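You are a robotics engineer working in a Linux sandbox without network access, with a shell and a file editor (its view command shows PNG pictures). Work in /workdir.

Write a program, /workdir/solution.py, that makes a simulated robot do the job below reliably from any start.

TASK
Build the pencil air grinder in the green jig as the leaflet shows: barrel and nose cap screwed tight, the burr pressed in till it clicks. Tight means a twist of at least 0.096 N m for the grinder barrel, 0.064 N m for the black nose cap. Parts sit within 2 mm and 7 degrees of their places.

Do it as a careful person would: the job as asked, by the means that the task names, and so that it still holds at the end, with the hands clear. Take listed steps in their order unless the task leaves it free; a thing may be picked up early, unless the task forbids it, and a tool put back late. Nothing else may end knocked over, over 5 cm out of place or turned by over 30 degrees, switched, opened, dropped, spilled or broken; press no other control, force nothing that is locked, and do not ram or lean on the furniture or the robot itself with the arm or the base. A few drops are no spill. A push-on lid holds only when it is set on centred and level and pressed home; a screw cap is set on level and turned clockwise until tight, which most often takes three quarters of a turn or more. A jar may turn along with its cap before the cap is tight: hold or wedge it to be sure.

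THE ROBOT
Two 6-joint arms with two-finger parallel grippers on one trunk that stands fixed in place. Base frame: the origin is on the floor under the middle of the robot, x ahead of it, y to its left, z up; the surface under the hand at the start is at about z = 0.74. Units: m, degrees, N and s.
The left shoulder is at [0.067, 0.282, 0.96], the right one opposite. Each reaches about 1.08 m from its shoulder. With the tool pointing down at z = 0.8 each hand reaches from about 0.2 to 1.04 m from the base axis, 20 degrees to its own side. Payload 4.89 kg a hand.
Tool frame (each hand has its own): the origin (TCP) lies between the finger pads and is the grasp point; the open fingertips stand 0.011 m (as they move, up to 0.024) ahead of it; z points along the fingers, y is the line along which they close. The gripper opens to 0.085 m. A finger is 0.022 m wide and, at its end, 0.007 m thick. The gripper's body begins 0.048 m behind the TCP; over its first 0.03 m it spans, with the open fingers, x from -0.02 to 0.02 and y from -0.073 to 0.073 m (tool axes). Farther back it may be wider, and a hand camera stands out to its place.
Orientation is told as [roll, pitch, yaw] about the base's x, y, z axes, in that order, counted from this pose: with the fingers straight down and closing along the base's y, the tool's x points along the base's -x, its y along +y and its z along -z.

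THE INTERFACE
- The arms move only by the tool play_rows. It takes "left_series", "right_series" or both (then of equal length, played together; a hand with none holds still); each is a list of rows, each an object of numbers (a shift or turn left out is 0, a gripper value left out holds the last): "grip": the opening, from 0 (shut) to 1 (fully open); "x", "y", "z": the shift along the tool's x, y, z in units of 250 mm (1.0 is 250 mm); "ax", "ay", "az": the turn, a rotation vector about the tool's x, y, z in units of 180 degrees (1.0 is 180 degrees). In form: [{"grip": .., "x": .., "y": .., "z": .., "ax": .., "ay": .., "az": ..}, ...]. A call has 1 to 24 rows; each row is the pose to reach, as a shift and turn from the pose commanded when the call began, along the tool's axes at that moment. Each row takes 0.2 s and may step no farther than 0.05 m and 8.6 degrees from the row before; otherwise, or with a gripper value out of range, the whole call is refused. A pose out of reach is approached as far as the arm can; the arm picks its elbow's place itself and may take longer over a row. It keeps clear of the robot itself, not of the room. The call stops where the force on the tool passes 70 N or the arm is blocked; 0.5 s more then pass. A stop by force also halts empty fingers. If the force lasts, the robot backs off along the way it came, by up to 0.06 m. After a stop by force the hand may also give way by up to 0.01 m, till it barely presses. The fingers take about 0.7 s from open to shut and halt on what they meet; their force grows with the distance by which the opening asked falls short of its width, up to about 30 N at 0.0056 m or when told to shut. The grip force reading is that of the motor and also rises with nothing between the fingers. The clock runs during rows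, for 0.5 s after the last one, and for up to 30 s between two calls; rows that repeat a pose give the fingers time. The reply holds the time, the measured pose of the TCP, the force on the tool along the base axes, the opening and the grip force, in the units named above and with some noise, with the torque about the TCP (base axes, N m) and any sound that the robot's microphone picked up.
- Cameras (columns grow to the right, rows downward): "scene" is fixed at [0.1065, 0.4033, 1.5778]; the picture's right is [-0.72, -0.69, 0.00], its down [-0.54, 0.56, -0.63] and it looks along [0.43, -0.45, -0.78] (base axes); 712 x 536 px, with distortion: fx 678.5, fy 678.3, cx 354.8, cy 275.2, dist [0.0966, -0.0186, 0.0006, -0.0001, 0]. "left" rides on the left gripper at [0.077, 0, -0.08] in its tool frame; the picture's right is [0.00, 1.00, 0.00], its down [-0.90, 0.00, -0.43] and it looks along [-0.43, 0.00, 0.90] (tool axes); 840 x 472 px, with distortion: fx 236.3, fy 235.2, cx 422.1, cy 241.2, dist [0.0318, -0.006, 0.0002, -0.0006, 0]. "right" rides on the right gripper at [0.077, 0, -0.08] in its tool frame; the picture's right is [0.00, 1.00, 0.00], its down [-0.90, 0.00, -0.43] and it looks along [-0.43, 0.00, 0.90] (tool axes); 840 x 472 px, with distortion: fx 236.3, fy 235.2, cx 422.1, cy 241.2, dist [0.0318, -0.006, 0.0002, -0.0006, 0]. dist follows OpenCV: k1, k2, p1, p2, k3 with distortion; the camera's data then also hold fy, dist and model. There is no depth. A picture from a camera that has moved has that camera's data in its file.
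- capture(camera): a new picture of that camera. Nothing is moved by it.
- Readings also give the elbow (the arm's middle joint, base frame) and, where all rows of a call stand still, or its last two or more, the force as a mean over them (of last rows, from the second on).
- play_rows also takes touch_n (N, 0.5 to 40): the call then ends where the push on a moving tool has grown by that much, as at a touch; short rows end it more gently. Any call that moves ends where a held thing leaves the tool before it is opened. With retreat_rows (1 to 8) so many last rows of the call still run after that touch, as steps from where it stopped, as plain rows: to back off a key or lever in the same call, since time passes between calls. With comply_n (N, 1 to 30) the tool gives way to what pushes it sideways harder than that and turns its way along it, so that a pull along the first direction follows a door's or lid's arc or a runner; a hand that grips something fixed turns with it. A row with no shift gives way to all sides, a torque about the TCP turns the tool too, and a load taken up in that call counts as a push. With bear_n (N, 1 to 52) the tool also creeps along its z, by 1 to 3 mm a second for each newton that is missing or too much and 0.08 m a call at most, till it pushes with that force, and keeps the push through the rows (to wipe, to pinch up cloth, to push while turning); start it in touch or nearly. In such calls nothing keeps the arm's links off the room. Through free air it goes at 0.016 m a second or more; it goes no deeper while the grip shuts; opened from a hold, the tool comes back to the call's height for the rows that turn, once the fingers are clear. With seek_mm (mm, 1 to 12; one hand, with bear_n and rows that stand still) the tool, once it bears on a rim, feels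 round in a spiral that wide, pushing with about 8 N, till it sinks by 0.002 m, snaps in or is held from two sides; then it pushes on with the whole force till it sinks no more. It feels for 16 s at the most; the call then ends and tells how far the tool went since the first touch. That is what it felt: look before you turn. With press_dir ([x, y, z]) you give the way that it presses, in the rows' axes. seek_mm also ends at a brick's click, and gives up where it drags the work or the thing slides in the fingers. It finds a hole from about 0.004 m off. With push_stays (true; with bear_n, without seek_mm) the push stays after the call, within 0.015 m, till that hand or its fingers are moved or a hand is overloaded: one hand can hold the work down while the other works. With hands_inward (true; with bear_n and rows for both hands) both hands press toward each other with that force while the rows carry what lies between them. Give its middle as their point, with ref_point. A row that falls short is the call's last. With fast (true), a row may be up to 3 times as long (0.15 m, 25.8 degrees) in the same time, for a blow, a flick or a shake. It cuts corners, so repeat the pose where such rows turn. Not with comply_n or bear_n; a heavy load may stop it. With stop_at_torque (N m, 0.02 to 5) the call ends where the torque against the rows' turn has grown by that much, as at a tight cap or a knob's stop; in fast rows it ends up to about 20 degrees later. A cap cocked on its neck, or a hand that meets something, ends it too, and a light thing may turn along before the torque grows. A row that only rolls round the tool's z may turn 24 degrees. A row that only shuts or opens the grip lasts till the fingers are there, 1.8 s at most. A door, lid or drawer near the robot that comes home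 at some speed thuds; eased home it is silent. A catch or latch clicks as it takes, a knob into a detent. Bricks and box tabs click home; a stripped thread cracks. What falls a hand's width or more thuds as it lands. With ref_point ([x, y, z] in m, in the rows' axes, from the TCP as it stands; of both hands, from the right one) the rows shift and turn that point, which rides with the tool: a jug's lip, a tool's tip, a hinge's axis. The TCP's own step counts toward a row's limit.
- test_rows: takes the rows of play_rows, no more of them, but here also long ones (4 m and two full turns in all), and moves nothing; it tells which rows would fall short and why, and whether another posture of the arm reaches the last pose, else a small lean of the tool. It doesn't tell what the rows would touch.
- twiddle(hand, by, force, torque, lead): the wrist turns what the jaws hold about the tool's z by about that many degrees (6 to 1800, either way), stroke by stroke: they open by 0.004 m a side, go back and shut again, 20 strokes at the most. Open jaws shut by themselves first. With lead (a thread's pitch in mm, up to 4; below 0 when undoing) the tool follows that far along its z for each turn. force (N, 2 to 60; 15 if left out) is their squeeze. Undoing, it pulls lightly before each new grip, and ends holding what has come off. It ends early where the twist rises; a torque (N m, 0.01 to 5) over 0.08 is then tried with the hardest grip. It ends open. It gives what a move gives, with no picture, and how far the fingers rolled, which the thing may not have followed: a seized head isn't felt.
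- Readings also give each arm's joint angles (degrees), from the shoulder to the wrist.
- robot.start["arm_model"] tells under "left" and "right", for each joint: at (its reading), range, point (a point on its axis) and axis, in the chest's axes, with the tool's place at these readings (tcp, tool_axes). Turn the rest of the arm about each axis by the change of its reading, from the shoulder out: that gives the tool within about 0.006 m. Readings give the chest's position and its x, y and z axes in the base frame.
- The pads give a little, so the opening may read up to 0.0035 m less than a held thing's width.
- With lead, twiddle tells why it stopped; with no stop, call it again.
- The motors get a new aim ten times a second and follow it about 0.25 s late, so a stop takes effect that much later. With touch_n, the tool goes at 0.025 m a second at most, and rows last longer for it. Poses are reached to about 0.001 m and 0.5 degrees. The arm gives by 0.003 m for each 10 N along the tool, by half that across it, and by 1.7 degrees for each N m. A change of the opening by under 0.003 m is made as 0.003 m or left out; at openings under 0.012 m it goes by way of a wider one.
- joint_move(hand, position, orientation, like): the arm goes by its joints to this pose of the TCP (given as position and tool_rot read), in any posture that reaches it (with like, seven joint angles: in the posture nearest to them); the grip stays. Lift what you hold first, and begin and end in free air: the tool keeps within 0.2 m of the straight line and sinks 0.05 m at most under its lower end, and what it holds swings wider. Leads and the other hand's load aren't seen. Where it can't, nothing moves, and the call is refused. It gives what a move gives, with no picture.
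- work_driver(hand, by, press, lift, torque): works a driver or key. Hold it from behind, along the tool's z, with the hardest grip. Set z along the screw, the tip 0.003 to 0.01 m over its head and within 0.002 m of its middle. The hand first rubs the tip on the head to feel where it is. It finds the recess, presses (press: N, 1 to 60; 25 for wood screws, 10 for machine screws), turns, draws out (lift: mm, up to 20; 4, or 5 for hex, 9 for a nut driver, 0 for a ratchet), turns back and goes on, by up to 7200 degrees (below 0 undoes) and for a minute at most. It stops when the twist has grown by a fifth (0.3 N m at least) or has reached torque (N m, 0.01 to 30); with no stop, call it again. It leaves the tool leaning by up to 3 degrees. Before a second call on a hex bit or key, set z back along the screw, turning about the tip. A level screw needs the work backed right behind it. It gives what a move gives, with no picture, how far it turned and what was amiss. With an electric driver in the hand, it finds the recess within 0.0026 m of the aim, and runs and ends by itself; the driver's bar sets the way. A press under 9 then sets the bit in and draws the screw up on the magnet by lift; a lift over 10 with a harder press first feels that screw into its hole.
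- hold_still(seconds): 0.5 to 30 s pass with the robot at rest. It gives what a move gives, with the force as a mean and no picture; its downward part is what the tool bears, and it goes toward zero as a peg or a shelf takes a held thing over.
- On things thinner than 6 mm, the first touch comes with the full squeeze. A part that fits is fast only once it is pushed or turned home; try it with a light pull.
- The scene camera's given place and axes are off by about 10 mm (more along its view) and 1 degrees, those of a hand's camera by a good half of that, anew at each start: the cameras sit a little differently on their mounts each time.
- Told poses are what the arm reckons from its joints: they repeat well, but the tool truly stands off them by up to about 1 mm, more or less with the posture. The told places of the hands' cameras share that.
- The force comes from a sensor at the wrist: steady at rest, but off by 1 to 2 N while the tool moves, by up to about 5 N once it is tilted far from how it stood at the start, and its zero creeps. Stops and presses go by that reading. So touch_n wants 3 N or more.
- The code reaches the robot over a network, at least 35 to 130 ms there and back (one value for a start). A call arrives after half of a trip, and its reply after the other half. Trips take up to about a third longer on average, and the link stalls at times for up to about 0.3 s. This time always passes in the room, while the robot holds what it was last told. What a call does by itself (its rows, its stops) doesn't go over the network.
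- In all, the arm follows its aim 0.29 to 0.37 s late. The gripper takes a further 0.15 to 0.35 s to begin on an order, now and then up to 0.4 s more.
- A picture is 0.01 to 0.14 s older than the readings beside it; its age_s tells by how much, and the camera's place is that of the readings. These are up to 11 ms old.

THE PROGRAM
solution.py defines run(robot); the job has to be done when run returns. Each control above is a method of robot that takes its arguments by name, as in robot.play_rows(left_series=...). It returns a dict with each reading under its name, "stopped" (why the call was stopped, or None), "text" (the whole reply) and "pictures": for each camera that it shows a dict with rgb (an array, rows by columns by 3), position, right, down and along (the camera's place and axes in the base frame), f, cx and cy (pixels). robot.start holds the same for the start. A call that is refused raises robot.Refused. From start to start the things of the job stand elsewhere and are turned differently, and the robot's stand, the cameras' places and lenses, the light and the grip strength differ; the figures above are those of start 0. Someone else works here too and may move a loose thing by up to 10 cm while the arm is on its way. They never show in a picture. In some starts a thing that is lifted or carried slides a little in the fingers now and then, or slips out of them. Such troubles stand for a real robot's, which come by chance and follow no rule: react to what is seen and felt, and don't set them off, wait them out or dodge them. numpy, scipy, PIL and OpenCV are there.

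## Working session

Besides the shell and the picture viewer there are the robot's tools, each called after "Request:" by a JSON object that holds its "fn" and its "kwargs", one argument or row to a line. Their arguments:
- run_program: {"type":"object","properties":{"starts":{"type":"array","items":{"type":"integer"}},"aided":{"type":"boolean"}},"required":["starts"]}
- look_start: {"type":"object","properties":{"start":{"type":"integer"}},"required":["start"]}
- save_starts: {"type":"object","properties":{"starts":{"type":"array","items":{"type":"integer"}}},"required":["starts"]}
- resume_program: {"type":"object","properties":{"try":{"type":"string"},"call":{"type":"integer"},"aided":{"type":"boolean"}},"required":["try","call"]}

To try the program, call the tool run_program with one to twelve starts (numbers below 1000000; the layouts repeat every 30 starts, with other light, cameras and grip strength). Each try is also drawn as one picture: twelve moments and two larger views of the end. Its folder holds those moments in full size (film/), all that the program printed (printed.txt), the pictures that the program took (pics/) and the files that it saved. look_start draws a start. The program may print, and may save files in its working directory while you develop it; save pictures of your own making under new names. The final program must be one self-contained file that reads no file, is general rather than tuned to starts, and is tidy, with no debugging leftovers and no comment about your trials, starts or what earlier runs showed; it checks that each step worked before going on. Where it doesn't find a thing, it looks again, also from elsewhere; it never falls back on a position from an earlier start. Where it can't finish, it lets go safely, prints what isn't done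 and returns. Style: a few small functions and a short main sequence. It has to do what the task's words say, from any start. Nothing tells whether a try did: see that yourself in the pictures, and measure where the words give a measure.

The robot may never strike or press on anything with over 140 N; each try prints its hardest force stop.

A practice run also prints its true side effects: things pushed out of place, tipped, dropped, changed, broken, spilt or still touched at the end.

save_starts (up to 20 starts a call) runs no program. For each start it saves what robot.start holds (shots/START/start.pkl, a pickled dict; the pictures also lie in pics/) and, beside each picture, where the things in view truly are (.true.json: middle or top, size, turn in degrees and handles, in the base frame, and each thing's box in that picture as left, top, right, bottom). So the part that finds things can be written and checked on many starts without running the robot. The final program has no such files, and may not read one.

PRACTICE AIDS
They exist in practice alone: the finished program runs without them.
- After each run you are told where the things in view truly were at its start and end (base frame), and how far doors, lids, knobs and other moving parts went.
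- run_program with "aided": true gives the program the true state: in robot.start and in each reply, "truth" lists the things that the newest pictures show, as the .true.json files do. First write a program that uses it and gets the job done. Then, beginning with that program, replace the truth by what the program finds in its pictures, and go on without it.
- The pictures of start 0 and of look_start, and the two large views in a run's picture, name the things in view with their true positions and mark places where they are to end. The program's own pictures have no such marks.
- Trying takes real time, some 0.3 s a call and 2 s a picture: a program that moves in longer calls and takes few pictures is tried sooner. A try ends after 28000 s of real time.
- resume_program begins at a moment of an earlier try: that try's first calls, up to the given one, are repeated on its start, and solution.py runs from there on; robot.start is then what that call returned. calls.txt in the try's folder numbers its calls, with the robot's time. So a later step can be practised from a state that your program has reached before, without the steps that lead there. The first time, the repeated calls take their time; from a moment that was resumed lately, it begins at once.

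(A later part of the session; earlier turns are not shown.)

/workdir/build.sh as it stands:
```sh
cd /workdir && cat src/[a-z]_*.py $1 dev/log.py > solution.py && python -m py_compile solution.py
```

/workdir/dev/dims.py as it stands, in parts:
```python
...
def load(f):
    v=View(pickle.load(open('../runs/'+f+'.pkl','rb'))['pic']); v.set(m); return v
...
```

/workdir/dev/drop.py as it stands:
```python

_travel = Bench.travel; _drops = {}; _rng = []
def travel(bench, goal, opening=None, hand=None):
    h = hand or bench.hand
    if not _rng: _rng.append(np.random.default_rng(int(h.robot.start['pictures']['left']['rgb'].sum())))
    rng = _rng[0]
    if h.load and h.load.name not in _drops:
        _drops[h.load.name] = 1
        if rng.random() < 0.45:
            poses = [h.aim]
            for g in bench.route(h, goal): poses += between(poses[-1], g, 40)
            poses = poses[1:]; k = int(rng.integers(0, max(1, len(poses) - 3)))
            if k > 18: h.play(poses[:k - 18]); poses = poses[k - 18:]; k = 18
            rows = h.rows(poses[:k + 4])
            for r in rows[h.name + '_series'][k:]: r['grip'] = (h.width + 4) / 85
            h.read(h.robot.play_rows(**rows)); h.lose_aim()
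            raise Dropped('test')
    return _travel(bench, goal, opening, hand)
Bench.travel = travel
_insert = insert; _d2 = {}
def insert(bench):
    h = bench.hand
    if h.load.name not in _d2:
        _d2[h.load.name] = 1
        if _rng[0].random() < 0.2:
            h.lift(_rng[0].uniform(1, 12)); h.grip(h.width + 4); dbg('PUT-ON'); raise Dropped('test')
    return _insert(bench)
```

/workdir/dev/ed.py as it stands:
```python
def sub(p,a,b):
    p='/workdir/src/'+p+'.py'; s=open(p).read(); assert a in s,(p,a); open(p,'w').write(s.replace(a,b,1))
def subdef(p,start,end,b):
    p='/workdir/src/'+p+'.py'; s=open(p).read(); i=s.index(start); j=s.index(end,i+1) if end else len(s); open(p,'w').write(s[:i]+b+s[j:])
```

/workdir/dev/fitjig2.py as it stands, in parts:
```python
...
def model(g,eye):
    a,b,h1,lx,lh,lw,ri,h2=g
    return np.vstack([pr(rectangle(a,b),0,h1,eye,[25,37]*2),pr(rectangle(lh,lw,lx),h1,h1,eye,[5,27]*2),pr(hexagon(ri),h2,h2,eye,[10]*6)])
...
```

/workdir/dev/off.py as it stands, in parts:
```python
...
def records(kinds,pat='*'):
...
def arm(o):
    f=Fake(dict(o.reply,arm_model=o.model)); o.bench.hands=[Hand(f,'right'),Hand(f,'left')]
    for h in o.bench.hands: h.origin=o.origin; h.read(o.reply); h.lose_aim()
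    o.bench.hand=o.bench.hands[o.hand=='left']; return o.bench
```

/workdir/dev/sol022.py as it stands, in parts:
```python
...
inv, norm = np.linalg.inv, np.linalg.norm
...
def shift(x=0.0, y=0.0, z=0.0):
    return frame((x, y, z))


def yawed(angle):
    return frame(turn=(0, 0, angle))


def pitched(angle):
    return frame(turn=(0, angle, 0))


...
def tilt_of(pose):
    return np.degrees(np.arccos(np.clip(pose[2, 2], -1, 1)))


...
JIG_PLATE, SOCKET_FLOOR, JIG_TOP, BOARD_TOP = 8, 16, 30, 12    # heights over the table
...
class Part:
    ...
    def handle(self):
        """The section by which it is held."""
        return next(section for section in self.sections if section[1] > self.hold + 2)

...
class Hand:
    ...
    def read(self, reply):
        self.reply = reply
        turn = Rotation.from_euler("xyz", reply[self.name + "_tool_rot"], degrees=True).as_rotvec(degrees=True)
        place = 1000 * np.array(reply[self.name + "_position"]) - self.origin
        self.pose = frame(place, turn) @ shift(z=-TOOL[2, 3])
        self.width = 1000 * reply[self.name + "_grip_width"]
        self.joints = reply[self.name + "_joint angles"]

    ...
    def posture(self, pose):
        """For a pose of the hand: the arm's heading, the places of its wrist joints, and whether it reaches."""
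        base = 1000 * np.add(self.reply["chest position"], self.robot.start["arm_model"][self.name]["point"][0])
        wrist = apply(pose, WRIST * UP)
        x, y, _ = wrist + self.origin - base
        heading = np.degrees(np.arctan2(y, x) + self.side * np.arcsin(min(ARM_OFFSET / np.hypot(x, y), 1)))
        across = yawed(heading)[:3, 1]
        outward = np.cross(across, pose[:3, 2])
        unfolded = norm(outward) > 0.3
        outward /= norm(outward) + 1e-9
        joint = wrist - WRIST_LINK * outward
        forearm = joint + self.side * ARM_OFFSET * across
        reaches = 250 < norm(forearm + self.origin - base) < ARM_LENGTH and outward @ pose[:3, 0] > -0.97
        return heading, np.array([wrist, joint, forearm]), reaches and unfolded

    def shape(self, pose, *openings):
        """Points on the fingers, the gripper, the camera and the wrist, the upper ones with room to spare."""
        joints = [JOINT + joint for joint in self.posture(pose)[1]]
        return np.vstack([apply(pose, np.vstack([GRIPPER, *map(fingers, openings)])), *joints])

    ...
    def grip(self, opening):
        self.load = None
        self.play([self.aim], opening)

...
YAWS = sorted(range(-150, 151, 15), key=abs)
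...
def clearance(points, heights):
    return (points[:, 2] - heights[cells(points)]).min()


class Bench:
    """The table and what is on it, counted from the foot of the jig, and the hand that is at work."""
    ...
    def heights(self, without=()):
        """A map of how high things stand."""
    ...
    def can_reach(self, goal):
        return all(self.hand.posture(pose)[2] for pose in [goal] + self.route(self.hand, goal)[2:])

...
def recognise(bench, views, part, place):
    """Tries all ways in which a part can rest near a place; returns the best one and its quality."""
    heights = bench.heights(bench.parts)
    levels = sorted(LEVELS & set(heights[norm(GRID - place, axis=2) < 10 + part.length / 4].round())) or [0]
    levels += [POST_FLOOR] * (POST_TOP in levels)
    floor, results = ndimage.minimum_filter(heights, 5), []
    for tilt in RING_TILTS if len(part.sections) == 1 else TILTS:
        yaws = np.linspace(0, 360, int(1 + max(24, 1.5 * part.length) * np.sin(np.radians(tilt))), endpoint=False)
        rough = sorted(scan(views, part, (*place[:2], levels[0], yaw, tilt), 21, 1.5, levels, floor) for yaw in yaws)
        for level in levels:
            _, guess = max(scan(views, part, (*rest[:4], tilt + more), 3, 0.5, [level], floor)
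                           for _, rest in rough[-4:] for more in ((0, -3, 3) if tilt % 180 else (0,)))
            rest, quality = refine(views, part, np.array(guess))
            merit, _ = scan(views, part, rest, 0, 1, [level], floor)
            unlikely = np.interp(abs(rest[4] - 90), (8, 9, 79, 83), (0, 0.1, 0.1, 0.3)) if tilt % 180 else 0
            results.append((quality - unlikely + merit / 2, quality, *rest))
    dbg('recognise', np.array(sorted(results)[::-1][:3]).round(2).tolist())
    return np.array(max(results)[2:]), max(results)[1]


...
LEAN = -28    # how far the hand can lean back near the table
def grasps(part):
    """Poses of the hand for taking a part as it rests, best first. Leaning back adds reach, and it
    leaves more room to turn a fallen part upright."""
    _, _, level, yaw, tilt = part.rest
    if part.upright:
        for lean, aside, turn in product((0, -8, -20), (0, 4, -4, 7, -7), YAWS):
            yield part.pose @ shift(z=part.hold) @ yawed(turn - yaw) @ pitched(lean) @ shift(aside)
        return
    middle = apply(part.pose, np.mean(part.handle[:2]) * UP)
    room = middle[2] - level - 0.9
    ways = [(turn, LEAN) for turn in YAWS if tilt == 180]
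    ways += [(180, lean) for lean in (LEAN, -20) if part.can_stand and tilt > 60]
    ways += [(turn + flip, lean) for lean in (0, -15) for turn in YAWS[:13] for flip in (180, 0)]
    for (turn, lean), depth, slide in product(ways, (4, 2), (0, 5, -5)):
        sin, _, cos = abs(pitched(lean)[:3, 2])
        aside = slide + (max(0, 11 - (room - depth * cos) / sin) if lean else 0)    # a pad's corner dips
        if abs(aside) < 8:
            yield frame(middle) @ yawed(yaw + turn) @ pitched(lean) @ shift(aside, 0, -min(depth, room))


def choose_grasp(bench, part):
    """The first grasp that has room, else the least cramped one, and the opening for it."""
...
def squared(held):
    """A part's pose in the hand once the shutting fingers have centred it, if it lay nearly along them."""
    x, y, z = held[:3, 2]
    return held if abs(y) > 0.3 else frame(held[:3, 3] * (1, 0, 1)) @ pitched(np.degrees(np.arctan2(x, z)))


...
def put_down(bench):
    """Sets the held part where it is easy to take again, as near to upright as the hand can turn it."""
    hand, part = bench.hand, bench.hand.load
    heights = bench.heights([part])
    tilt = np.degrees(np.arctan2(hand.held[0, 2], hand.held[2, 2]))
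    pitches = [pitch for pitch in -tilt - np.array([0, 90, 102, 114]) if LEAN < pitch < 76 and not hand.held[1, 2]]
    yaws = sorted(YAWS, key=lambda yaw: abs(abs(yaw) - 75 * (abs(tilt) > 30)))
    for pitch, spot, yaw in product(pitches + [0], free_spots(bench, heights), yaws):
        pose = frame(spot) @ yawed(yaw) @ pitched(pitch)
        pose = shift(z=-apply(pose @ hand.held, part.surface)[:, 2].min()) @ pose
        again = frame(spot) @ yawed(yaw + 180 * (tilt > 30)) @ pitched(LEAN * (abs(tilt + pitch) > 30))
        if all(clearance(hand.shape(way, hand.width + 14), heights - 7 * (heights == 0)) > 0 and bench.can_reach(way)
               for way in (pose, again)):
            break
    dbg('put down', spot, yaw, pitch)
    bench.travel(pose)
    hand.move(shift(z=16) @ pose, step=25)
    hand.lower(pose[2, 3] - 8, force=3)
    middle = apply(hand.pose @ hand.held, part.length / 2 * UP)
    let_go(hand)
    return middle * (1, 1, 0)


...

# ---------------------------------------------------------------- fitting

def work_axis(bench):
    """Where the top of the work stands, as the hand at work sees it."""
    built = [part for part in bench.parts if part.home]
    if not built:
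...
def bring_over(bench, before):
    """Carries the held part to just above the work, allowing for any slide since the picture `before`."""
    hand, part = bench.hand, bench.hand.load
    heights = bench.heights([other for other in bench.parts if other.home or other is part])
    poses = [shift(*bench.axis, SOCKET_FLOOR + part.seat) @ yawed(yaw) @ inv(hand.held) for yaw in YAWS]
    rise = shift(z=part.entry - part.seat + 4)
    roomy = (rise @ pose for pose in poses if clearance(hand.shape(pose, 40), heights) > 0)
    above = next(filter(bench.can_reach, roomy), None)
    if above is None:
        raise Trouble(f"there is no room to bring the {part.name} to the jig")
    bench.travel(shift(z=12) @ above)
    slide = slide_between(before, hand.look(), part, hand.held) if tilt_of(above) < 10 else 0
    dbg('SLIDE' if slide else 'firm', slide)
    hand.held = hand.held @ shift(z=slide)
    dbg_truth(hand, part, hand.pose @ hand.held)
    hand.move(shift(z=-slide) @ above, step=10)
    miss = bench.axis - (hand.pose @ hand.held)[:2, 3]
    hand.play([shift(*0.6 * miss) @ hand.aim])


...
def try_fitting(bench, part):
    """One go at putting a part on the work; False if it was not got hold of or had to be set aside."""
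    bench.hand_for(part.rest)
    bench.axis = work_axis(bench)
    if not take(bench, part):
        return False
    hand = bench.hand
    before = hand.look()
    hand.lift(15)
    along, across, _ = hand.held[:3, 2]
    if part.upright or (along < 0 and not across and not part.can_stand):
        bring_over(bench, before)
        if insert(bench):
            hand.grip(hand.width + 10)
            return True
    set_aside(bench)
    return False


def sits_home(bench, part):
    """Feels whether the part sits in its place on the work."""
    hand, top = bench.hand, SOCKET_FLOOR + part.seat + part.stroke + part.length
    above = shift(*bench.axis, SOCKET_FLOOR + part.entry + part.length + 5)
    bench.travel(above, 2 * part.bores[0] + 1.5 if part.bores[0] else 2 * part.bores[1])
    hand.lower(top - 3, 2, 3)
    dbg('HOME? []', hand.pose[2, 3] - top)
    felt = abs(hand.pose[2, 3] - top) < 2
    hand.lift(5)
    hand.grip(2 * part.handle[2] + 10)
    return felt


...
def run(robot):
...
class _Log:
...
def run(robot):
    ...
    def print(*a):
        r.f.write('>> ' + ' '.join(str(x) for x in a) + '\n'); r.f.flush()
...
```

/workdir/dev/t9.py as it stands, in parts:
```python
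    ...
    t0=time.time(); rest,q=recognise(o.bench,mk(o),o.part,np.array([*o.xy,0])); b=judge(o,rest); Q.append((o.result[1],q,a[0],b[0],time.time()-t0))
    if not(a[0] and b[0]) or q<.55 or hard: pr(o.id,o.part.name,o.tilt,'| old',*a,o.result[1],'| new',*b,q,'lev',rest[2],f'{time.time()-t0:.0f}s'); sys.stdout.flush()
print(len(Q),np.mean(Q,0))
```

```bash
cd /workdir && cat > dev/t14.py <<'E'
exec(open('/workdir/dev/off.py').read())
o=[o for o in records(['grasp'],'022_start97')][-1]; b=arm(o)
print({k:(np.array(v).round(3).tolist() if k in('point','axis','range','at') else 0) for k,v in o.model['left'].items()})
for h in b.hands:
  b.hand=h; h.load=o.part
  for pitch in 90,75,62:
    h.held=inv(shift(z=54)@pitched(pitch)@shift(z=-3)); out=[]
    for yaw in range(0,151,10):
        pose=shift(z=SOCKET_FLOOR+67)@yawed(yaw*h.side)@inv(h.held)
        hd,js,ok=h.posture(pose); base=1000*np.add(h.reply['chest position'],o.model[h.name]['point'][0])
        ow=np.cross(yawed(hd)[:3,1],pose[:3,2])
        out.append(f"{yaw}:{norm(js[2]+h.origin-base):.0f}/{norm(ow):.2f}/{ow@pose[:3,0]/norm(ow):.2f}/{clearance(h.shape(pose,40),b.heights([p for p in b.parts if p.home or p is o.part])):.0f}{'+' if b.can_reach(pose) else '-'}")
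    print(h.name,pitch,' '.join(out[3:]))
E
python dev/t14.py
```

```text
{'at': [-4.48, 11.52, 0.0, 84.33, 95.82, 89.98, -4.46], 'range': [[-170.0, 170.0], [-95.0, 112.0], [0.0, 0.0], [2.0, 164.0], [-66.0, 273.0], [-170.0, 170.0], [-175.0, 175.0]], 'point': [[0.06, 0.42, 0.0], [0.071, 0.282, 0.0], [0.071, 0.282, 0.0], [0.145, 0.42, 0.416], [0.534, 0.45, 0.376], [0.544, 0.324, 0.376], [0.644, 0.331, 0.276]], 'axis': [[0.0, 0.0, -1.0], [-0.078, 0.997, 0.0], [0.0, 0.0, 0.0], [-0.078, 0.997, 0.0], [0.078, -0.997, 0.0], [0.997, 0.078, -0.0], [0.0, 0.0, 1.0]], 'slides': 0, 'tcp': 0, 'tool_axes': 0}
right 90 30:958/0.76/1.00/-115- 40:921/0.66/1.00/-82- 50:881/0.54/1.00/-34- 60:837/0.41/1.00/38- 70:791/0.26/1.00/30- 80:745/0.10/1.00/-24- 90:722/0.07/-1.00/-127- 100:680/0.25/-1.00/-106- 110:642/0.44/-1.00/-57- 120:610/0.62/-1.00/-33- 130:586/0.78/-1.00/-33- 140:573/0.91/-1.00/-33- 150:570/0.99/-1.00/-33-
right 75 30:922/0.77/0.98/-35- 40:882/0.68/0.96/-2- 50:835/0.58/0.93/43- 60:782/0.47/0.86/96+ 70:720/0.36/0.71/90+ 80:651/0.27/0.34/44- 90:607/0.27/-0.30/42- 100:594/0.36/-0.73/62+ 110:579/0.51/-0.89/49+ 120:560/0.66/-0.95/43+ 130:544/0.81/-0.98/40- 140:535/0.92/-0.99/39- 150:535/0.99/-1.00/39-
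right 62 30:888/0.81/0.92/50- 40:849/0.73/0.87/80- 50:804/0.65/0.79/96- 60:754/0.58/0.66/96+ 70:701/0.51/0.45/96+ 80:650/0.47/0.13/96+ 90:610/0.48/-0.24/96+ 100:582/0.54/-0.55/96+ 110:561/0.63/-0.76/96+ 120:545/0.74/-0.88/96+ 130:532/0.85/-0.94/96+ 140:526/0.94/-0.98/96- 150:527/0.99/-1.00/96-
left 90 30:943/0.79/1.00/-73- 40:908/0.70/1.00/-28- 50:868/0.59/1.00/26- 60:825/0.46/1.00/67- 70:780/0.33/1.00/67+ 80:734/0.17/1.00/67- 90:687/0.00/1.00/67- 100:668/0.18/-1.00/-33- 110:628/0.36/-1.00/-33- 120:594/0.55/-1.00/-73- 130:567/0.72/-1.00/-77- 140:550/0.87/-1.00/-55- 150:544/0.97/-1.00/-49-
left 75 30:908/0.80/0.98/7- 40:869/0.72/0.97/49- 50:825/0.62/0.94/96- 60:775/0.51/0.89/96+ 70:716/0.40/0.79/96+ 80:649/0.30/0.53/96+ 90:589/0.26/-0.04/96- 100:569/0.32/-0.60/73+ 110:556/0.45/-0.84/26+ 120:539/0.60/-0.93/13+ 130:522/0.75/-0.97/24- 140:511/0.88/-0.99/22- 150:508/0.97/-1.00/32-
left 62 30:874/0.83/0.93/86- 40:836/0.76/0.89/96- 50:794/0.68/0.82/96+ 60:746/0.61/0.72/96+ 70:693/0.53/0.54/96+ 80:641/0.48/0.27/96+ 90:595/0.47/-0.09/96+ 100:562/0.51/-0.44/96+ 110:540/0.59/-0.69/94+ 120:522/0.70/-0.84/88+ 130:508/0.81/-0.92/90+ 140:500/0.91/-0.97/89- 150:499/0.98/-0.99/96-
```

```bash
cd /workdir && python - <<'E'
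exec(open('/workdir/dev/ed.py').read())
sub('e_hand',"unfolded = norm(outward) > 0.3","unfolded = norm(outward) > 0.18")
E
cat > dev/t14.py <<'E'
exec(open('/workdir/dev/off.py').read())
seen=set()
for o in records(['grasp'],'02*'):
  if int(o.run[9:])%30 in seen or o.part.name!='red end plate': continue
  seen.add(int(o.run[9:])%30); b=arm(o); line=f'{o.run[9:]} {o.origin[:2].round()}'
  for pi,hold in (5,54),(11,33):
   part=b.parts[pi]
   for p in b.parts[:pi]: p.home=True; p.rest=np.r_[0,0,16+p.seat,0,0]
   H=b.heights([p for p in b.parts if p.home or p is part])
   for h in b.hands:
    b.hand=h; h.load=part; h.aim=shift(-100,0,30); h.held=inv(shift(z=hold)@pitched(90)@shift(z=-3)); out=[]
    for yaw in range(-90,91,5):
        pose=shift(z=SOCKET_FLOOR+part.seat)@yawed(yaw*h.side)@inv(h.held)
        if h.posture(pose)[2] and clearance(h.shape(pose,40),H)>0 and b.can_reach(shift(z=12)@pose): out.append(yaw)
    line+=f' | {part.name} {h.name[0]} {out[:1]+out[-1:]}'
  print(line)
E
python dev/t14.py
```

```text
30 [598.  25.] | rotor r [55, 70] | rotor l [50, 75] | burr r [45, 70] | burr l [45, 75]
31 [598.  25.] | rotor r [35, 55] | rotor l [55, 75] | burr r [40, 70] | burr l [45, 75]
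32 [648. -76.] | rotor r [60, 80] | rotor l [60, 70] | burr r [50, 80] | burr l [55, 70]
33 [598. -25.] | rotor r [60, 75] | rotor l [45, 70] | burr r [50, 75] | burr l [40, 70]
34 [648.  24.] | rotor r [50, 70] | rotor l [45, 75] | burr r [50, 70] | burr l [45, 75]
35 [698.  25.] | rotor r [60, 75] | rotor l [55, 75] | burr r [60, 75] | burr l [60, 75]
38 [598. -25.] | rotor r [55, 75] | rotor l [40, 70] | burr r [45, 75] | burr l [40, 70]
39 [698. -24.] | rotor r [60, 75] | rotor l [60, 75] | burr r [60, 75] | burr l [60, 75]
42 [598. -25.] | rotor r [40, 70] | rotor l [70, 70] | burr r [35, 75] | burr l [60, 70]
43 [597.  24.] | rotor r [55, 65] | rotor l [50, 75] | burr r [50, 70] | burr l [40, 75]
48 [648.  25.] | rotor r [50, 60] | rotor l [55, 75] | burr r [50, 70] | burr l [50, 75]
49 [548. -75.] | rotor r [-90, 65] | rotor l [60, 65] | burr r [-90, 85] | burr l [55, 65]
50 [648.  25.] | rotor r [50, 70] | rotor l [55, 75] | burr r [50, 70] | burr l [50, 75]
58 [598. -25.] | rotor r [50, 75] | rotor l [45, 70] | burr r [40, 75] | burr l [40, 70]
100 [598. -25.] | rotor r [60, 60] | rotor l [65, 70] | burr r [55, 75] | burr l [55, 70]
101 [748.  25.] | rotor r [70, 75] | rotor l [70, 75] | burr r [70, 75] | burr l [70, 75]
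104 [698. -25.] | rotor r [65, 70] | rotor l [60, 75] | burr r [60, 75] | burr l [60, 75]
105 [748.  25.] | rotor r [75, 75] | rotor l [70, 75] | burr r [70, 75] | burr l [70, 75]
107 [548.  25.] | rotor r [55, 70] | rotor l [45, 75] | burr r [45, 70] | burr l [35, 75]
117 [748. -25.] | rotor r [70, 75] | rotor l [70, 75] | burr r [70, 75] | burr l [70, 75]
96 [548.  25.] | rotor r [70, 70] | rotor l [50, 75] | burr r [65, 70] | burr l [50, 75]
97 [748.  25.] | rotor r [70, 70] | rotor l [70, 75] | burr r [70, 75] | burr l [70, 75]
```

```bash
cd /workdir && python - <<'E'
exec(open('/workdir/dev/ed.py').read())
sub('h_handle',"for lean in (LEAN, -20) if part.can_stand and tilt > 60]","for lean in (LEAN, -20) if tilt > 60]")
sub('h_handle',"for lean in (0, -15) for turn in YAWS[:13]","for lean in (0, -15, LEAN) for turn in YAWS[:13]")
sub('h_handle',"""    poses = [shift(*bench.axis, SOCKET_FLOOR + part.seat) @ yawed(yaw) @ inv(hand.held) for yaw in YAWS]
""","""    poses = [shift(*bench.axis, SOCKET_FLOOR + part.seat) @ yawed(yaw + more) @ inv(hand.held)
             for more, yaw in product((0, 5, -5), YAWS)]
""")
sub('h_handle',"""            hand.grip(hand.width + 10)
            return True""","""            hand.grip(RELEASE)
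            return True""")
sub('h_handle',"    hand.grip(2 * part.handle[2] + 10)\n    return felt","    hand.grip(RELEASE)\n    return felt")
sub('h_handle',"# ---------------------------------------------------------------- fitting\n","# ---------------------------------------------------------------- fitting\n\nRELEASE = 32    # an opening that is clear of the work\n\n")
sub('h_handle',"""    pitches = [pitch for pitch in -tilt - np.array([0, 90, 102, 114]) if LEAN < pitch < 76 and not hand.held[1, 2]]
""","""    tipping = np.degrees(np.arctan2(2 * part.sections[0][2], part.length))
    pitches = [pitch for pitch in -tilt - np.array([0, 0.3 * tipping, 0.6 * tipping, 90, 102, 114])
               if LEAN < pitch < 76 and not hand.held[1, 2]]
""")
sub('g_find',"rough[-4:]","rough[-8:]")
s=open('/workdir/dev/drop.py').read()
s=s.replace("rng.random() < 0.45","rng.random() < (0.9 if h.load.name in ('rotor','silencer','burr') else 0.15)").replace("random() < 0.2:","random() < 0.05:")
open('/workdir/dev/drop2.py','w').write(s)
E
cat > dev/t15.py <<'E'
exec(open('/workdir/dev/off.py').read())
import time
class Stop(Exception): pass
def tr(*a,**k): raise Stop
Bench.travel=tr; pr=dbg; L=[]; dbg=lambda *a:L.append(a); seen=set()
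for o in records(['grasp'],'02[12]*'):
    if o.part.upright or (o.run,o.part.name) in seen: continue
    seen.add((o.run,o.part.name)); b=arm(o); h=b.hand; L.clear(); t0=time.time(); b.axis=np.zeros(2)
    pose,op=choose_grasp(b,o.part); h.aim=h.pose=shift(z=15)@pose; h.load,h.held=o.part,squared(inv(pose)@o.part.pose)
    along,across,_=h.held[:3,2]; res='put'
    try:
        if along<0 and not across and not o.part.can_stand: res='bring'; bring_over(b,None)
        else: put_down(b)
    except Stop: pass
    except Trouble as e: res=str(e)
    pr(o.id,o.part.name[:8],round(o.part.rest[4]),'lean',round(tilt_of(pose)),h.held[:3,2].round(1),res,[(l[0][:3],round(l[-1])) for l in L],f'{time.time()-t0:.0f}s')
E
python dev/t15.py | sort -k2,2 | cut -c1-110
```

```text
21.39#521 barrel 89 lean 28 [-0.9  0.   0.5] put [('put', 61)] 0s
21.43#351 barrel 91 lean 28 [-0.9  0.   0.5] put [('put', 63)] 0s
22.104#409 barrel 90 lean 28 [-0.9  0.   0.5] put [('put', 62)] 0s
21.38#361 bearing 92 lean 15 [-1.   0.   0.2] put [('CRA', 994), ('put', 58)] 1s
21.48#343 brass li 91 lean 28 [-0.9  0.   0.5] put [('put', 63)] 0s
22.100#313 brass li 92 lean 0 [ 1.  0. -0.] put [('put', 0)] 0s
21.34#717 burr 87 lean 0 [-1.   0.   0.1] bring [] 0s
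21.48#555 burr 86 lean 0 [-0.9  0.5  0.1] put [('put', 0)] 0s
21.50#582 burr 22 lean 0 [-0.4  0.   0.9] bring [] 0s
22.100#518 burr 85 lean 28 [ 0.3 -1.  -0.1] put [('CRA', 2979), ('put', 0)] 1s
22.105#527 burr 85 lean 28 [-0.8  0.   0.5] bring [] 0s
22.109#441 burr 88 lean 0 [1. 0. 0.] put [('put', 0)] 0s
21.34#140 first se 30 lean 15 [0.7 0.  0.7] put [('put', 0)] 1s
21.38#84 inlet st 95 lean 0 [-1.   0.  -0.1] put [('put', 5)] 0s
21.39#88 inlet st 95 lean 0 [-0.7 -0.7 -0.1] put [('put', 0)] 0s
21.46#80 inlet st 95 lean 20 [-1.   0.   0.3] put [('put', 75)] 0s
21.48#114 inlet st 94 lean 28 [-0.9  0.   0.4] put [('put', 66)] 0s
21.49#83 inlet st 95 lean 28 [-0.9  0.   0.4] put [('put', 67)] 0s
22.100#84 inlet st 96 lean 28 [-0.9  0.   0.4] put [('put', 68)] 0s
22.101#84 inlet st 93 lean 28 [-0.9  0.   0.4] put [('put', 65)] 0s
22.104#68 inlet st 95 lean 0 [-1.   0.  -0.1] put [('put', 5)] 0s
22.105#70 inlet st 80 lean 0 [-1.   0.   0.2] put [('put', 75)] 0s
22.109#83 inlet st 97 lean 28 [-0.9  0.   0.4] put [('put', 69)] 0s
22.117#62 inlet st 95 lean 0 [-1.   0.  -0.1] put [('put', 5)] 0s
22.96#65 inlet st 94 lean 28 [ 0.8  0.  -0.5] put [('CRA', 55), ('put', 0)] 1s
22.97#63 inlet st 95 lean 15 [ 0.7  0.7 -0.3] put [('put', 0)] 0s
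21.39#590 nose cap 64 lean 0 [-0.9  0.   0.4] put [('put', 64)] 0s
21.42#584 nose cap 87 lean 28 [-0.9  0.   0.5] put [('put', 59)] 0s
22.109#349 nose cap 88 lean 0 [-0.7  0.7  0. ] put [('put', 0)] 0s
21.33#247 red end  91 lean 28 [-0.9  0.   0.5] put [('put', 63)] 0s
21.34#253 red end  86 lean 0 [-0.9  0.5  0.1] put [('put', 0)] 0s
21.49#276 red end  87 lean 0 [-1.  0.  0.] put [('put', -3)] 0s
21.50#225 red end  180 lean 28 [-0.5  0.  -0.9] put [('put', 50)] 0s
22.104#222 red end  48 lean 0 [-0.7  0.   0.7] put [('put', 47)] 0s
22.118#201 red end  180 lean 0 [ 0.  0. -1.] put [('CRA', 71), ('put', 0)] 1s
21.33#311 rotor 92 lean 0 [-1.  0. -0.] bring [('CRA', 1350)] 0s
21.34#354 rotor 91 lean 0 [ 1.  0. -0.] put [('put', 0)] 0s
21.39#324 rotor 82 lean 0 [1.  0.  0.1] put [('put', 0)] 0s
21.42#300 rotor 89 lean 0 [1. 0. 0.] put [('put', 0)] 0s
22.100#272 rotor 83 lean 0 [-1.   0.   0.1] bring [] 0s
22.107#260 rotor 88 lean 28 [-0.9  0.   0.5] bring [] 0s
22.117#300 rotor 79 lean 0 [-1.   0.   0.2] bring [] 0s
22.118#307 rotor 103 lean 0 [ 1.   0.  -0.2] put [('put', 0)] 0s
22.95#248 rotor 88 lean 28 [-0.4 -0.9  0.3] put [('CRA', 9), ('put', 0)] 1s
22.97#288 rotor 88 lean 28 [-0.9  0.   0.5] bring [] 0s
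22.95#163 second s 22 lean 15 [0.6 0.  0.8] put [('put', 0)] 0s
21.50#437 silencer 96 lean 0 [ 1.   0.  -0.1] put [('put', 0)] 0s
22.107#377 silencer 85 lean 0 [1.  0.  0.1] put [('put', 0)] 0s
22.94#369 silencer 90 lean 0 [-0.5  0.9  0. ] put [('put', 0)] 0s
21.42#127 throttle 84 lean 0 [-1.   0.   0.1] put [('put', 70)] 0s
22.94#143 throttle 93 lean 28 [-0.9  0.   0.4] put [('put', 65)] 0s
```

```bash
cd /workdir && python - <<'E'
exec(open('/workdir/dev/ed.py').read())
sub('h_handle',"for lean in (LEAN, -20) if tilt > 60]","for lean in (LEAN, -20) if tilt > 60 and not isinstance(part, Burr)]")
E
sh build.sh dev/drop2.py && cp solution.py dev/sol023.py && (timeout 200 python dev/replay.py 022_start96 /workdir/solution.py 2>&1 | tail -8); git status 2>/dev/null | head -1; ls -la data/022_start96.pkl
```

```text
  File "<string>", line 527, in look
  File "<string>", line 1249, in call
  File "/workdir/dev/replay.py", line 11, in call
    R.i+=1; assert log[R.i][0]==n,(R.i,n); return log[R.i][2]
                   ^^^^^^^^^^^^^^
AssertionError: (137, 'capture')

real 52 cpu 58
-rw-r--r-- 1 agent agent 16511661 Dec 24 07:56 data/022_start96.pkl
```

Request:
{"fn": "run_program", "kwargs": {
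  "starts": [124,127,131,135,137,147,148,122],
  "aided": true
}}

```text
start 124: the program ran to its end; ended at 1082 s after 484 calls; force stops 0; side effects: none; picture: runs/023_start124/film.png
truly, at the start (base frame, m): inlet stem middle [0.736, -0.193, 0.772], turned 97.0 degrees; green seal middle [0.454, 0.21, 0.763], turned -54.0 degrees; ribbed throttle sleeve middle [0.535, 0.2, 0.771], turned -54.0 degrees; green seal middle [0.518, 0.12, 0.763], turned -54.0 degrees; red end plate middle [0.488, 0.099, 0.747], turned 69.0 degrees; vaned rotor middle [0.567, 0.155, 0.793], turned -54.0 degrees; brass liner middle [0.503, 0.245, 0.775], turned -54.0 degrees; blue-sealed bearing middle [0.51, -0.081, 0.765], turned -101.0 degrees; white silencer middle [0.569, -0.093, 0.768], turned -101.0 degrees; grinder barrel middle [0.548, -0.201, 0.797], turned -101.0 degrees; black nose cap middle [0.489, -0.189, 0.769], turned -101.0 degrees; golden burr middle [0.5, -0.135, 0.772], turned -101.0 degrees; left parts board middle [0.511, 0.183, 0.752], turned -54.0 degrees; right parts board middle [0.529, -0.141, 0.752], turned -101.0 degrees
truly, at the end (base frame, m): inlet stem middle [0.648, 0.025, 0.788], turned 149.0 degrees; green seal middle [0.648, 0.025, 0.811], turned -117.0 degrees; ribbed throttle sleeve middle [0.648, 0.025, 0.799], turned -53.0 degrees; green seal middle [0.648, 0.026, 0.787], turned -158.0 degrees; red end plate middle [0.648, 0.025, 0.822], turned -155.0 degrees; vaned rotor middle [0.648, 0.025, 0.861], turned 147.0 degrees; brass liner middle [0.648, 0.025, 0.843], turned -54.0 degrees; blue-sealed bearing middle [0.648, 0.025, 0.861], turned -101.0 degrees; white silencer middle [0.648, 0.025, 0.872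], turned -131.0 degrees; grinder barrel middle [0.648, 0.025, 0.85], turned -100.0 degrees; black nose cap middle [0.648, 0.025, 0.889], turned -101.0 degrees; golden burr middle [0.648, 0.025, 0.909], turned -45.0 degrees; left parts board middle [0.511, 0.183, 0.752], turned -54.0 degrees; right parts board middle [0.529, -0.141, 0.752], turned -101.0 degrees
real 1567 cpu 67

start 127: the program ran to its end; ended at 1137 s after 532 calls; force stops 0; side effects: none; picture: runs/023_start127/film.png
truly, at the start (base frame, m): inlet stem middle [0.717, -0.045, 0.75], turned 57.0 degrees; green seal middle [0.561, 0.178, 0.763], turned -63.0 degrees; ribbed throttle sleeve middle [0.64, 0.156, 0.771], turned -63.0 degrees; green seal middle [0.611, 0.08, 0.763], turned -63.0 degrees; red end plate middle [0.834, 0.115, 0.747], turned 72.0 degrees; vaned rotor middle [0.664, 0.107, 0.793], turned -63.0 degrees; brass liner middle [0.615, 0.205, 0.775], turned -63.0 degrees; blue-sealed bearing middle [0.771, -0.121, 0.765], turned -122.0 degrees; white silencer middle [0.822, -0.153, 0.768], turned -122.0 degrees; grinder barrel middle [0.763, -0.246, 0.797], turned -122.0 degrees; black nose cap middle [0.712, -0.214, 0.769], turned -122.0 degrees; golden burr middle [0.742, -0.167, 0.772], turned -122.0 degrees; left parts board middle [0.613, 0.142, 0.752], turned -63.0 degrees; right parts board middle [0.767, -0.184, 0.752], turned -122.0 degrees
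truly, at the end (base frame, m): inlet stem middle [0.748, 0.025, 0.788], turned 27.0 degrees; green seal middle [0.748, 0.025, 0.787], turned -61.0 degrees; ribbed throttle sleeve middle [0.748, 0.025, 0.799], turned -53.0 degrees; green seal middle [0.748, 0.025, 0.811], turned -64.0 degrees; vaned rotor middle [0.748, 0.025, 0.861], turned 87.0 degrees; grinder barrel middle [0.748, 0.025, 0.85], turned -128.0 degrees; black nose cap middle [0.748, 0.025, 0.889], turned -97.0 degrees; golden burr middle [0.628, -0.005, 0.76], turned -120.0 degrees; left parts board middle [0.613, 0.142, 0.752], turned -63.0 degrees
real 1670 cpu 77

start 131: the program ran to its end; ended at 958 s after 430 calls; force stops 0; side effects: none; picture: runs/023_start131/film.png
truly, at the start (base frame, m): inlet stem middle [0.679, 0.114, 0.772], turned 106.0 degrees; green seal middle [0.7, 0.275, 0.763], turned -60.0 degrees; ribbed throttle sleeve middle [0.78, 0.258, 0.771], turned -60.0 degrees; green seal middle [0.756, 0.18, 0.763], turned -60.0 degrees; red end plate middle [0.873, -0.005, 0.747], turned 10.0 degrees; vaned rotor middle [0.807, 0.21, 0.793], turned -60.0 degrees; brass liner middle [0.752, 0.306, 0.775], turned -60.0 degrees; blue-sealed bearing middle [0.66, -0.121, 0.765], turned -124.0 degrees; white silencer middle [0.71, -0.154, 0.768], turned -124.0 degrees; grinder barrel middle [0.649, -0.246, 0.797], turned -124.0 degrees; black nose cap middle [0.599, -0.212, 0.769], turned -124.0 degrees; golden burr middle [0.63, -0.167, 0.772], turned -124.0 degrees; right parts board middle [0.655, -0.183, 0.752], turned -124.0 degrees; left parts board middle [0.754, 0.243, 0.752], turned -60.0 degrees
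truly, at the end (base frame, m): inlet stem middle [0.748, 0.025, 0.788], turned 146.0 degrees; green seal middle [0.748, 0.025, 0.787], turned -55.0 degrees; ribbed throttle sleeve middle [0.748, 0.025, 0.799], turned -63.0 degrees; green seal middle [0.748, 0.025, 0.811], turned -98.0 degrees; red end plate middle [0.748, 0.025, 0.822], turned 6.0 degrees; vaned rotor middle [0.748, 0.025, 0.861], turned 8.0 degrees; brass liner middle [0.748, 0.025, 0.843], turned -65.0 degrees; blue-sealed bearing middle [0.748, 0.025, 0.861], turned -128.0 degrees; white silencer middle [0.748, 0.025, 0.872], turned -125.0 degrees; grinder barrel middle [0.748, 0.025, 0.85], turned -129.0 degrees; black nose cap middle [0.748, 0.025, 0.889], turned -123.0 degrees; golden burr middle [0.748, 0.025, 0.909], turned 52.0 degrees; right parts board middle [0.655, -0.183, 0.752], turned -124.0 degrees
real 1483 cpu 51

start 135: the program ran to its end; ended at 541 s after 308 calls; force stops 0; side effects: none; picture: runs/023_start135/film.png
truly, at the start (base frame, m): inlet stem middle [0.747, 0.128, 0.754], turned -91.0 degrees; green seal middle [0.679, 0.283, 0.763], turned -82.0 degrees; ribbed throttle sleeve middle [0.746, 0.237, 0.771], turned -82.0 degrees; green seal middle [0.694, 0.174, 0.763], turned -82.0 degrees; red end plate middle [0.812, 0.343, 0.747], turned 137.0 degrees; vaned rotor middle [0.754, 0.182, 0.793], turned -82.0 degrees; brass liner middle [0.739, 0.291, 0.775], turned -82.0 degrees; blue-sealed bearing middle [0.701, -0.124, 0.765], turned -101.0 degrees; white silencer middle [0.76, -0.136, 0.768], turned -101.0 degrees; grinder barrel middle [0.739, -0.244, 0.797], turned -101.0 degrees; black nose cap middle [0.68, -0.232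, 0.769], turned -101.0 degrees; golden burr middle [0.691, -0.178, 0.772], turned -101.0 degrees; right parts board middle [0.72, -0.184, 0.752], turned -101.0 degrees; left parts board middle [0.716, 0.233, 0.752], turned -82.0 degrees; leaflet middle [0.951, -0.06, 0.873], turned -99.0 degrees
truly, at the end (base frame, m): inlet stem middle [0.748, 0.025, 0.788], turned 154.0 degrees; green seal middle [0.769, 0.055, 0.75], turned -175.0 degrees; ribbed throttle sleeve middle [0.746, 0.237, 0.771], turned -82.0 degrees; green seal middle [0.694, 0.174, 0.763], turned -82.0 degrees; red end plate middle [0.812, 0.343, 0.747], turned 137.0 degrees; vaned rotor middle [0.754, 0.182, 0.793], turned -82.0 degrees; brass liner middle [0.739, 0.291, 0.775], turned -82.0 degrees; blue-sealed bearing middle [0.701, -0.124, 0.765], turned -101.0 degrees; white silencer middle [0.76, -0.136, 0.768], turned -101.0 degrees; grinder barrel middle [0.739, -0.244, 0.797], turned -101.0 degrees; black nose cap middle [0.68, -0.232, 0.769], turned -101.0 degrees; golden burr middle [0.691, -0.178, 0.772], turned -101.0 degrees; left parts board middle [0.716, 0.233, 0.752], turned -82.0 degrees
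real 744 cpu 67

start 137: the program ran to its end; ended at 1159 s after 559 calls; force stops 0; side effects: none; picture: runs/023_start137/film.png
truly, at the start (base frame, m): inlet stem middle [0.553, 0.073, 0.78], turned 160.0 degrees; green seal middle [0.428, 0.304, 0.763], turned -121.0 degrees; ribbed throttle sleeve middle [0.45, 0.226, 0.771], turned -121.0 degrees; green seal middle [0.371, 0.21, 0.763], turned -121.0 degrees; red end plate middle [0.46, -0.02, 0.747], turned 23.0 degrees; vaned rotor middle [0.422, 0.179, 0.793], turned -121.0 degrees; brass liner middle [0.479, 0.273, 0.775], turned -121.0 degrees; blue-sealed bearing middle [0.414, -0.169, 0.765], turned -53.0 degrees; white silencer middle [0.462, -0.133, 0.768], turned -53.0 degrees; grinder barrel middle [0.529, -0.22, 0.797], turned -53.0 degrees; black nose cap middle [0.481, -0.257, 0.769], turned -53.0 degrees; golden burr middle [0.448, -0.213, 0.772], turned -53.0 degrees; right parts board middle [0.472, -0.195, 0.752], turned -53.0 degrees; left parts board middle [0.425, 0.242, 0.752], turned -121.0 degrees; leaflet middle [0.827, -0.007, 0.873], turned -94.0 degrees
truly, at the end (base frame, m): inlet stem middle [0.548, 0.025, 0.788], turned -150.0 degrees; green seal middle [0.548, 0.025, 0.787], turned -114.0 degrees; ribbed throttle sleeve middle [0.548, 0.025, 0.799], turned -122.0 degrees; green seal middle [0.548, 0.025, 0.811], turned -114.0 degrees; vaned rotor middle [0.548, 0.024, 0.861], turned -22.0 degrees; grinder barrel middle [0.548, 0.025, 0.85], turned -27.0 degrees; black nose cap middle [0.548, 0.025, 0.889], turned -51.0 degrees; golden burr middle [0.548, 0.024, 0.909], turned -59.0 degrees; left parts board middle [0.425, 0.242, 0.752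], turned -121.0 degrees; right parts board middle [0.472, -0.195, 0.752], turned -53.0 degrees
real 1869 cpu 60

start 147: the program ran to its end; ended at 908 s after 494 calls; force stops 0; side effects: none; picture: runs/023_start147/film.png
truly, at the start (base frame, m): inlet stem middle [0.841, -0.027, 0.75], turned -94.0 degrees; green seal middle [0.624, 0.188, 0.763], turned -71.0 degrees; ribbed throttle sleeve middle [0.699, 0.155, 0.771], turned -71.0 degrees; green seal middle [0.66, 0.084, 0.763], turned -71.0 degrees; red end plate middle [0.822, 0.16, 0.747], turned 153.0 degrees; vaned rotor middle [0.716, 0.103, 0.793], turned -71.0 degrees; brass liner middle [0.681, 0.207, 0.775], turned -71.0 degrees; blue-sealed bearing middle [0.677, -0.161, 0.765], turned -120.0 degrees; white silencer middle [0.729, -0.191, 0.768], turned -120.0 degrees; grinder barrel middle [0.674, -0.286, 0.797], turned -120.0 degrees; black nose cap middle [0.622, -0.256, 0.769], turned -120.0 degrees; golden burr middle [0.649, -0.208, 0.772], turned -120.0 degrees; right parts board middle [0.675, -0.223, 0.752], turned -120.0 degrees; left parts board middle [0.67, 0.146, 0.752], turned -71.0 degrees; leaflet middle [1.022, 0.077, 0.873], turned -95.0 degrees
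truly, at the end (base frame, m): inlet stem middle [0.748, -0.025, 0.788], turned 92.0 degrees; green seal middle [0.748, -0.025, 0.787], turned -146.0 degrees; ribbed throttle sleeve middle [0.748, -0.025, 0.799], turned -48.0 degrees; green seal middle [0.748, -0.025, 0.811], turned -72.0 degrees; red end plate middle [0.748, -0.025, 0.822], turned 159.0 degrees; vaned rotor middle [0.748, -0.025, 0.861], turned -95.0 degrees; brass liner middle [0.748, -0.024, 0.843], turned -71.0 degrees; blue-sealed bearing middle [0.748, -0.024, 0.861], turned -120.0 degrees; white silencer middle [0.749, -0.024, 0.872], turned -108.0 degrees; grinder barrel middle [0.699, -0.201, 0.788], turned -121.0 degrees; black nose cap middle [0.622, -0.256, 0.769], turned -120.0 degrees; golden burr middle [0.649, -0.208, 0.772], turned -120.0 degrees; right parts board middle [0.675, -0.223, 0.752], turned -120.0 degrees
real 1212 cpu 82

start 148: the program ran to its end; ended at 577 s after 299 calls; force stops 0; side effects: none; picture: runs/023_start148/film.png
truly, at the start (base frame, m): inlet stem middle [0.643, -0.138, 0.772], turned -161.0 degrees; green seal middle [0.514, 0.217, 0.763], turned -126.0 degrees; ribbed throttle sleeve middle [0.531, 0.138, 0.771], turned -126.0 degrees; green seal middle [0.45, 0.128, 0.763], turned -126.0 degrees; red end plate middle [0.713, -0.084, 0.747], turned -166.0 degrees; vaned rotor middle [0.498, 0.093, 0.793], turned -126.0 degrees; brass liner middle [0.563, 0.182, 0.775], turned -126.0 degrees; blue-sealed bearing middle [0.543, -0.135, 0.765], turned -107.0 degrees; white silencer middle [0.601, -0.153, 0.768], turned -107.0 degrees; grinder barrel middle [0.569, -0.258, 0.797], turned -107.0 degrees; black nose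 cap middle [0.511, -0.24, 0.769], turned -107.0 degrees; golden burr middle [0.527, -0.188, 0.772], turned -107.0 degrees; left parts board middle [0.506, 0.155, 0.752], turned -126.0 degrees; right parts board middle [0.556, -0.196, 0.752], turned -107.0 degrees; leaflet middle [0.884, -0.059, 0.873], turned -94.0 degrees
truly, at the end (base frame, m): inlet stem middle [0.598, -0.025, 0.788], turned -149.0 degrees; green seal middle [0.598, -0.025, 0.787], turned -127.0 degrees; ribbed throttle sleeve middle [0.598, -0.026, 0.799], turned -126.0 degrees; green seal middle [0.598, -0.026, 0.811], turned -126.0 degrees; red end plate middle [0.598, -0.025, 0.822], turned -147.0 degrees; vaned rotor middle [0.549, 0.058, 0.749], turned -158.0 degrees; brass liner middle [0.563, 0.182, 0.775], turned -126.0 degrees; blue-sealed bearing middle [0.543, -0.135, 0.765], turned -107.0 degrees; white silencer middle [0.601, -0.153, 0.768], turned -107.0 degrees; grinder barrel middle [0.569, -0.258, 0.797], turned -107.0 degrees; black nose cap middle [0.511, -0.24, 0.769], turned -107.0 degrees; golden burr middle [0.527, -0.188, 0.772], turned -107.0 degrees; right parts board middle [0.556, -0.196, 0.752], turned -107.0 degrees; left parts board middle [0.506, 0.155, 0.752], turned -126.0 degrees
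real 727 cpu 43

start 122: the program ran to its end; ended at 468 s after 246 calls; force stops 0; side effects: none; picture: runs/023_start122/film.png
truly, at the start (base frame, m): inlet stem middle [0.707, 0.007, 0.772], turned -149.0 degrees; green seal middle [0.641, 0.212, 0.763], turned -127.0 degrees; ribbed throttle sleeve middle [0.655, 0.132, 0.771], turned -127.0 degrees; green seal middle [0.574, 0.125, 0.763], turned -127.0 degrees; red end plate middle [0.584, -0.023, 0.747], turned 131.0 degrees; vaned rotor middle [0.622, 0.089, 0.793], turned -127.0 degrees; brass liner middle [0.689, 0.176, 0.775], turned -127.0 degrees; blue-sealed bearing middle [0.517, -0.179, 0.765], turned -90.0 degrees; white silencer middle [0.577, -0.179, 0.768], turned -90.0 degrees; grinder barrel middle [0.578, -0.289, 0.797], turned -90.0 degrees; black nose cap middle [0.518, -0.289, 0.769], turned -90.0 degrees; golden burr middle [0.518, -0.234, 0.772], turned -90.0 degrees; left parts board middle [0.632, 0.15, 0.752], turned -127.0 degrees; right parts board middle [0.548, -0.234, 0.752], turned -90.0 degrees; leaflet middle [0.892, -0.089, 0.873], turned -89.0 degrees
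truly, at the end (base frame, m): inlet stem middle [0.648, -0.075, 0.788], turned -150.0 degrees; green seal middle [0.648, -0.074, 0.787], turned -153.0 degrees; ribbed throttle sleeve middle [0.648, -0.074, 0.799], turned -129.0 degrees; green seal middle [0.648, -0.075, 0.811], turned -169.0 degrees; red end plate middle [0.648, -0.074, 0.822], turned 129.0 degrees; vaned rotor middle [0.788, 0.011, 0.746], turned 3.0 degrees; brass liner middle [0.689, 0.176, 0.775], turned -127.0 degrees; blue-sealed bearing middle [0.517, -0.179, 0.765], turned -90.0 degrees; white silencer middle [0.577, -0.179, 0.768], turned -90.0 degrees; grinder barrel middle [0.578, -0.289, 0.797], turned -90.0 degrees; black nose cap middle [0.518, -0.289, 0.769], turned -90.0 degrees; golden burr middle [0.518, -0.234, 0.772], turned -90.0 degrees; right parts board middle [0.548, -0.234, 0.752], turned -90.0 degrees; left parts board middle [0.632, 0.15, 0.752], turned -127.0 degrees
real 630 cpu 34
```

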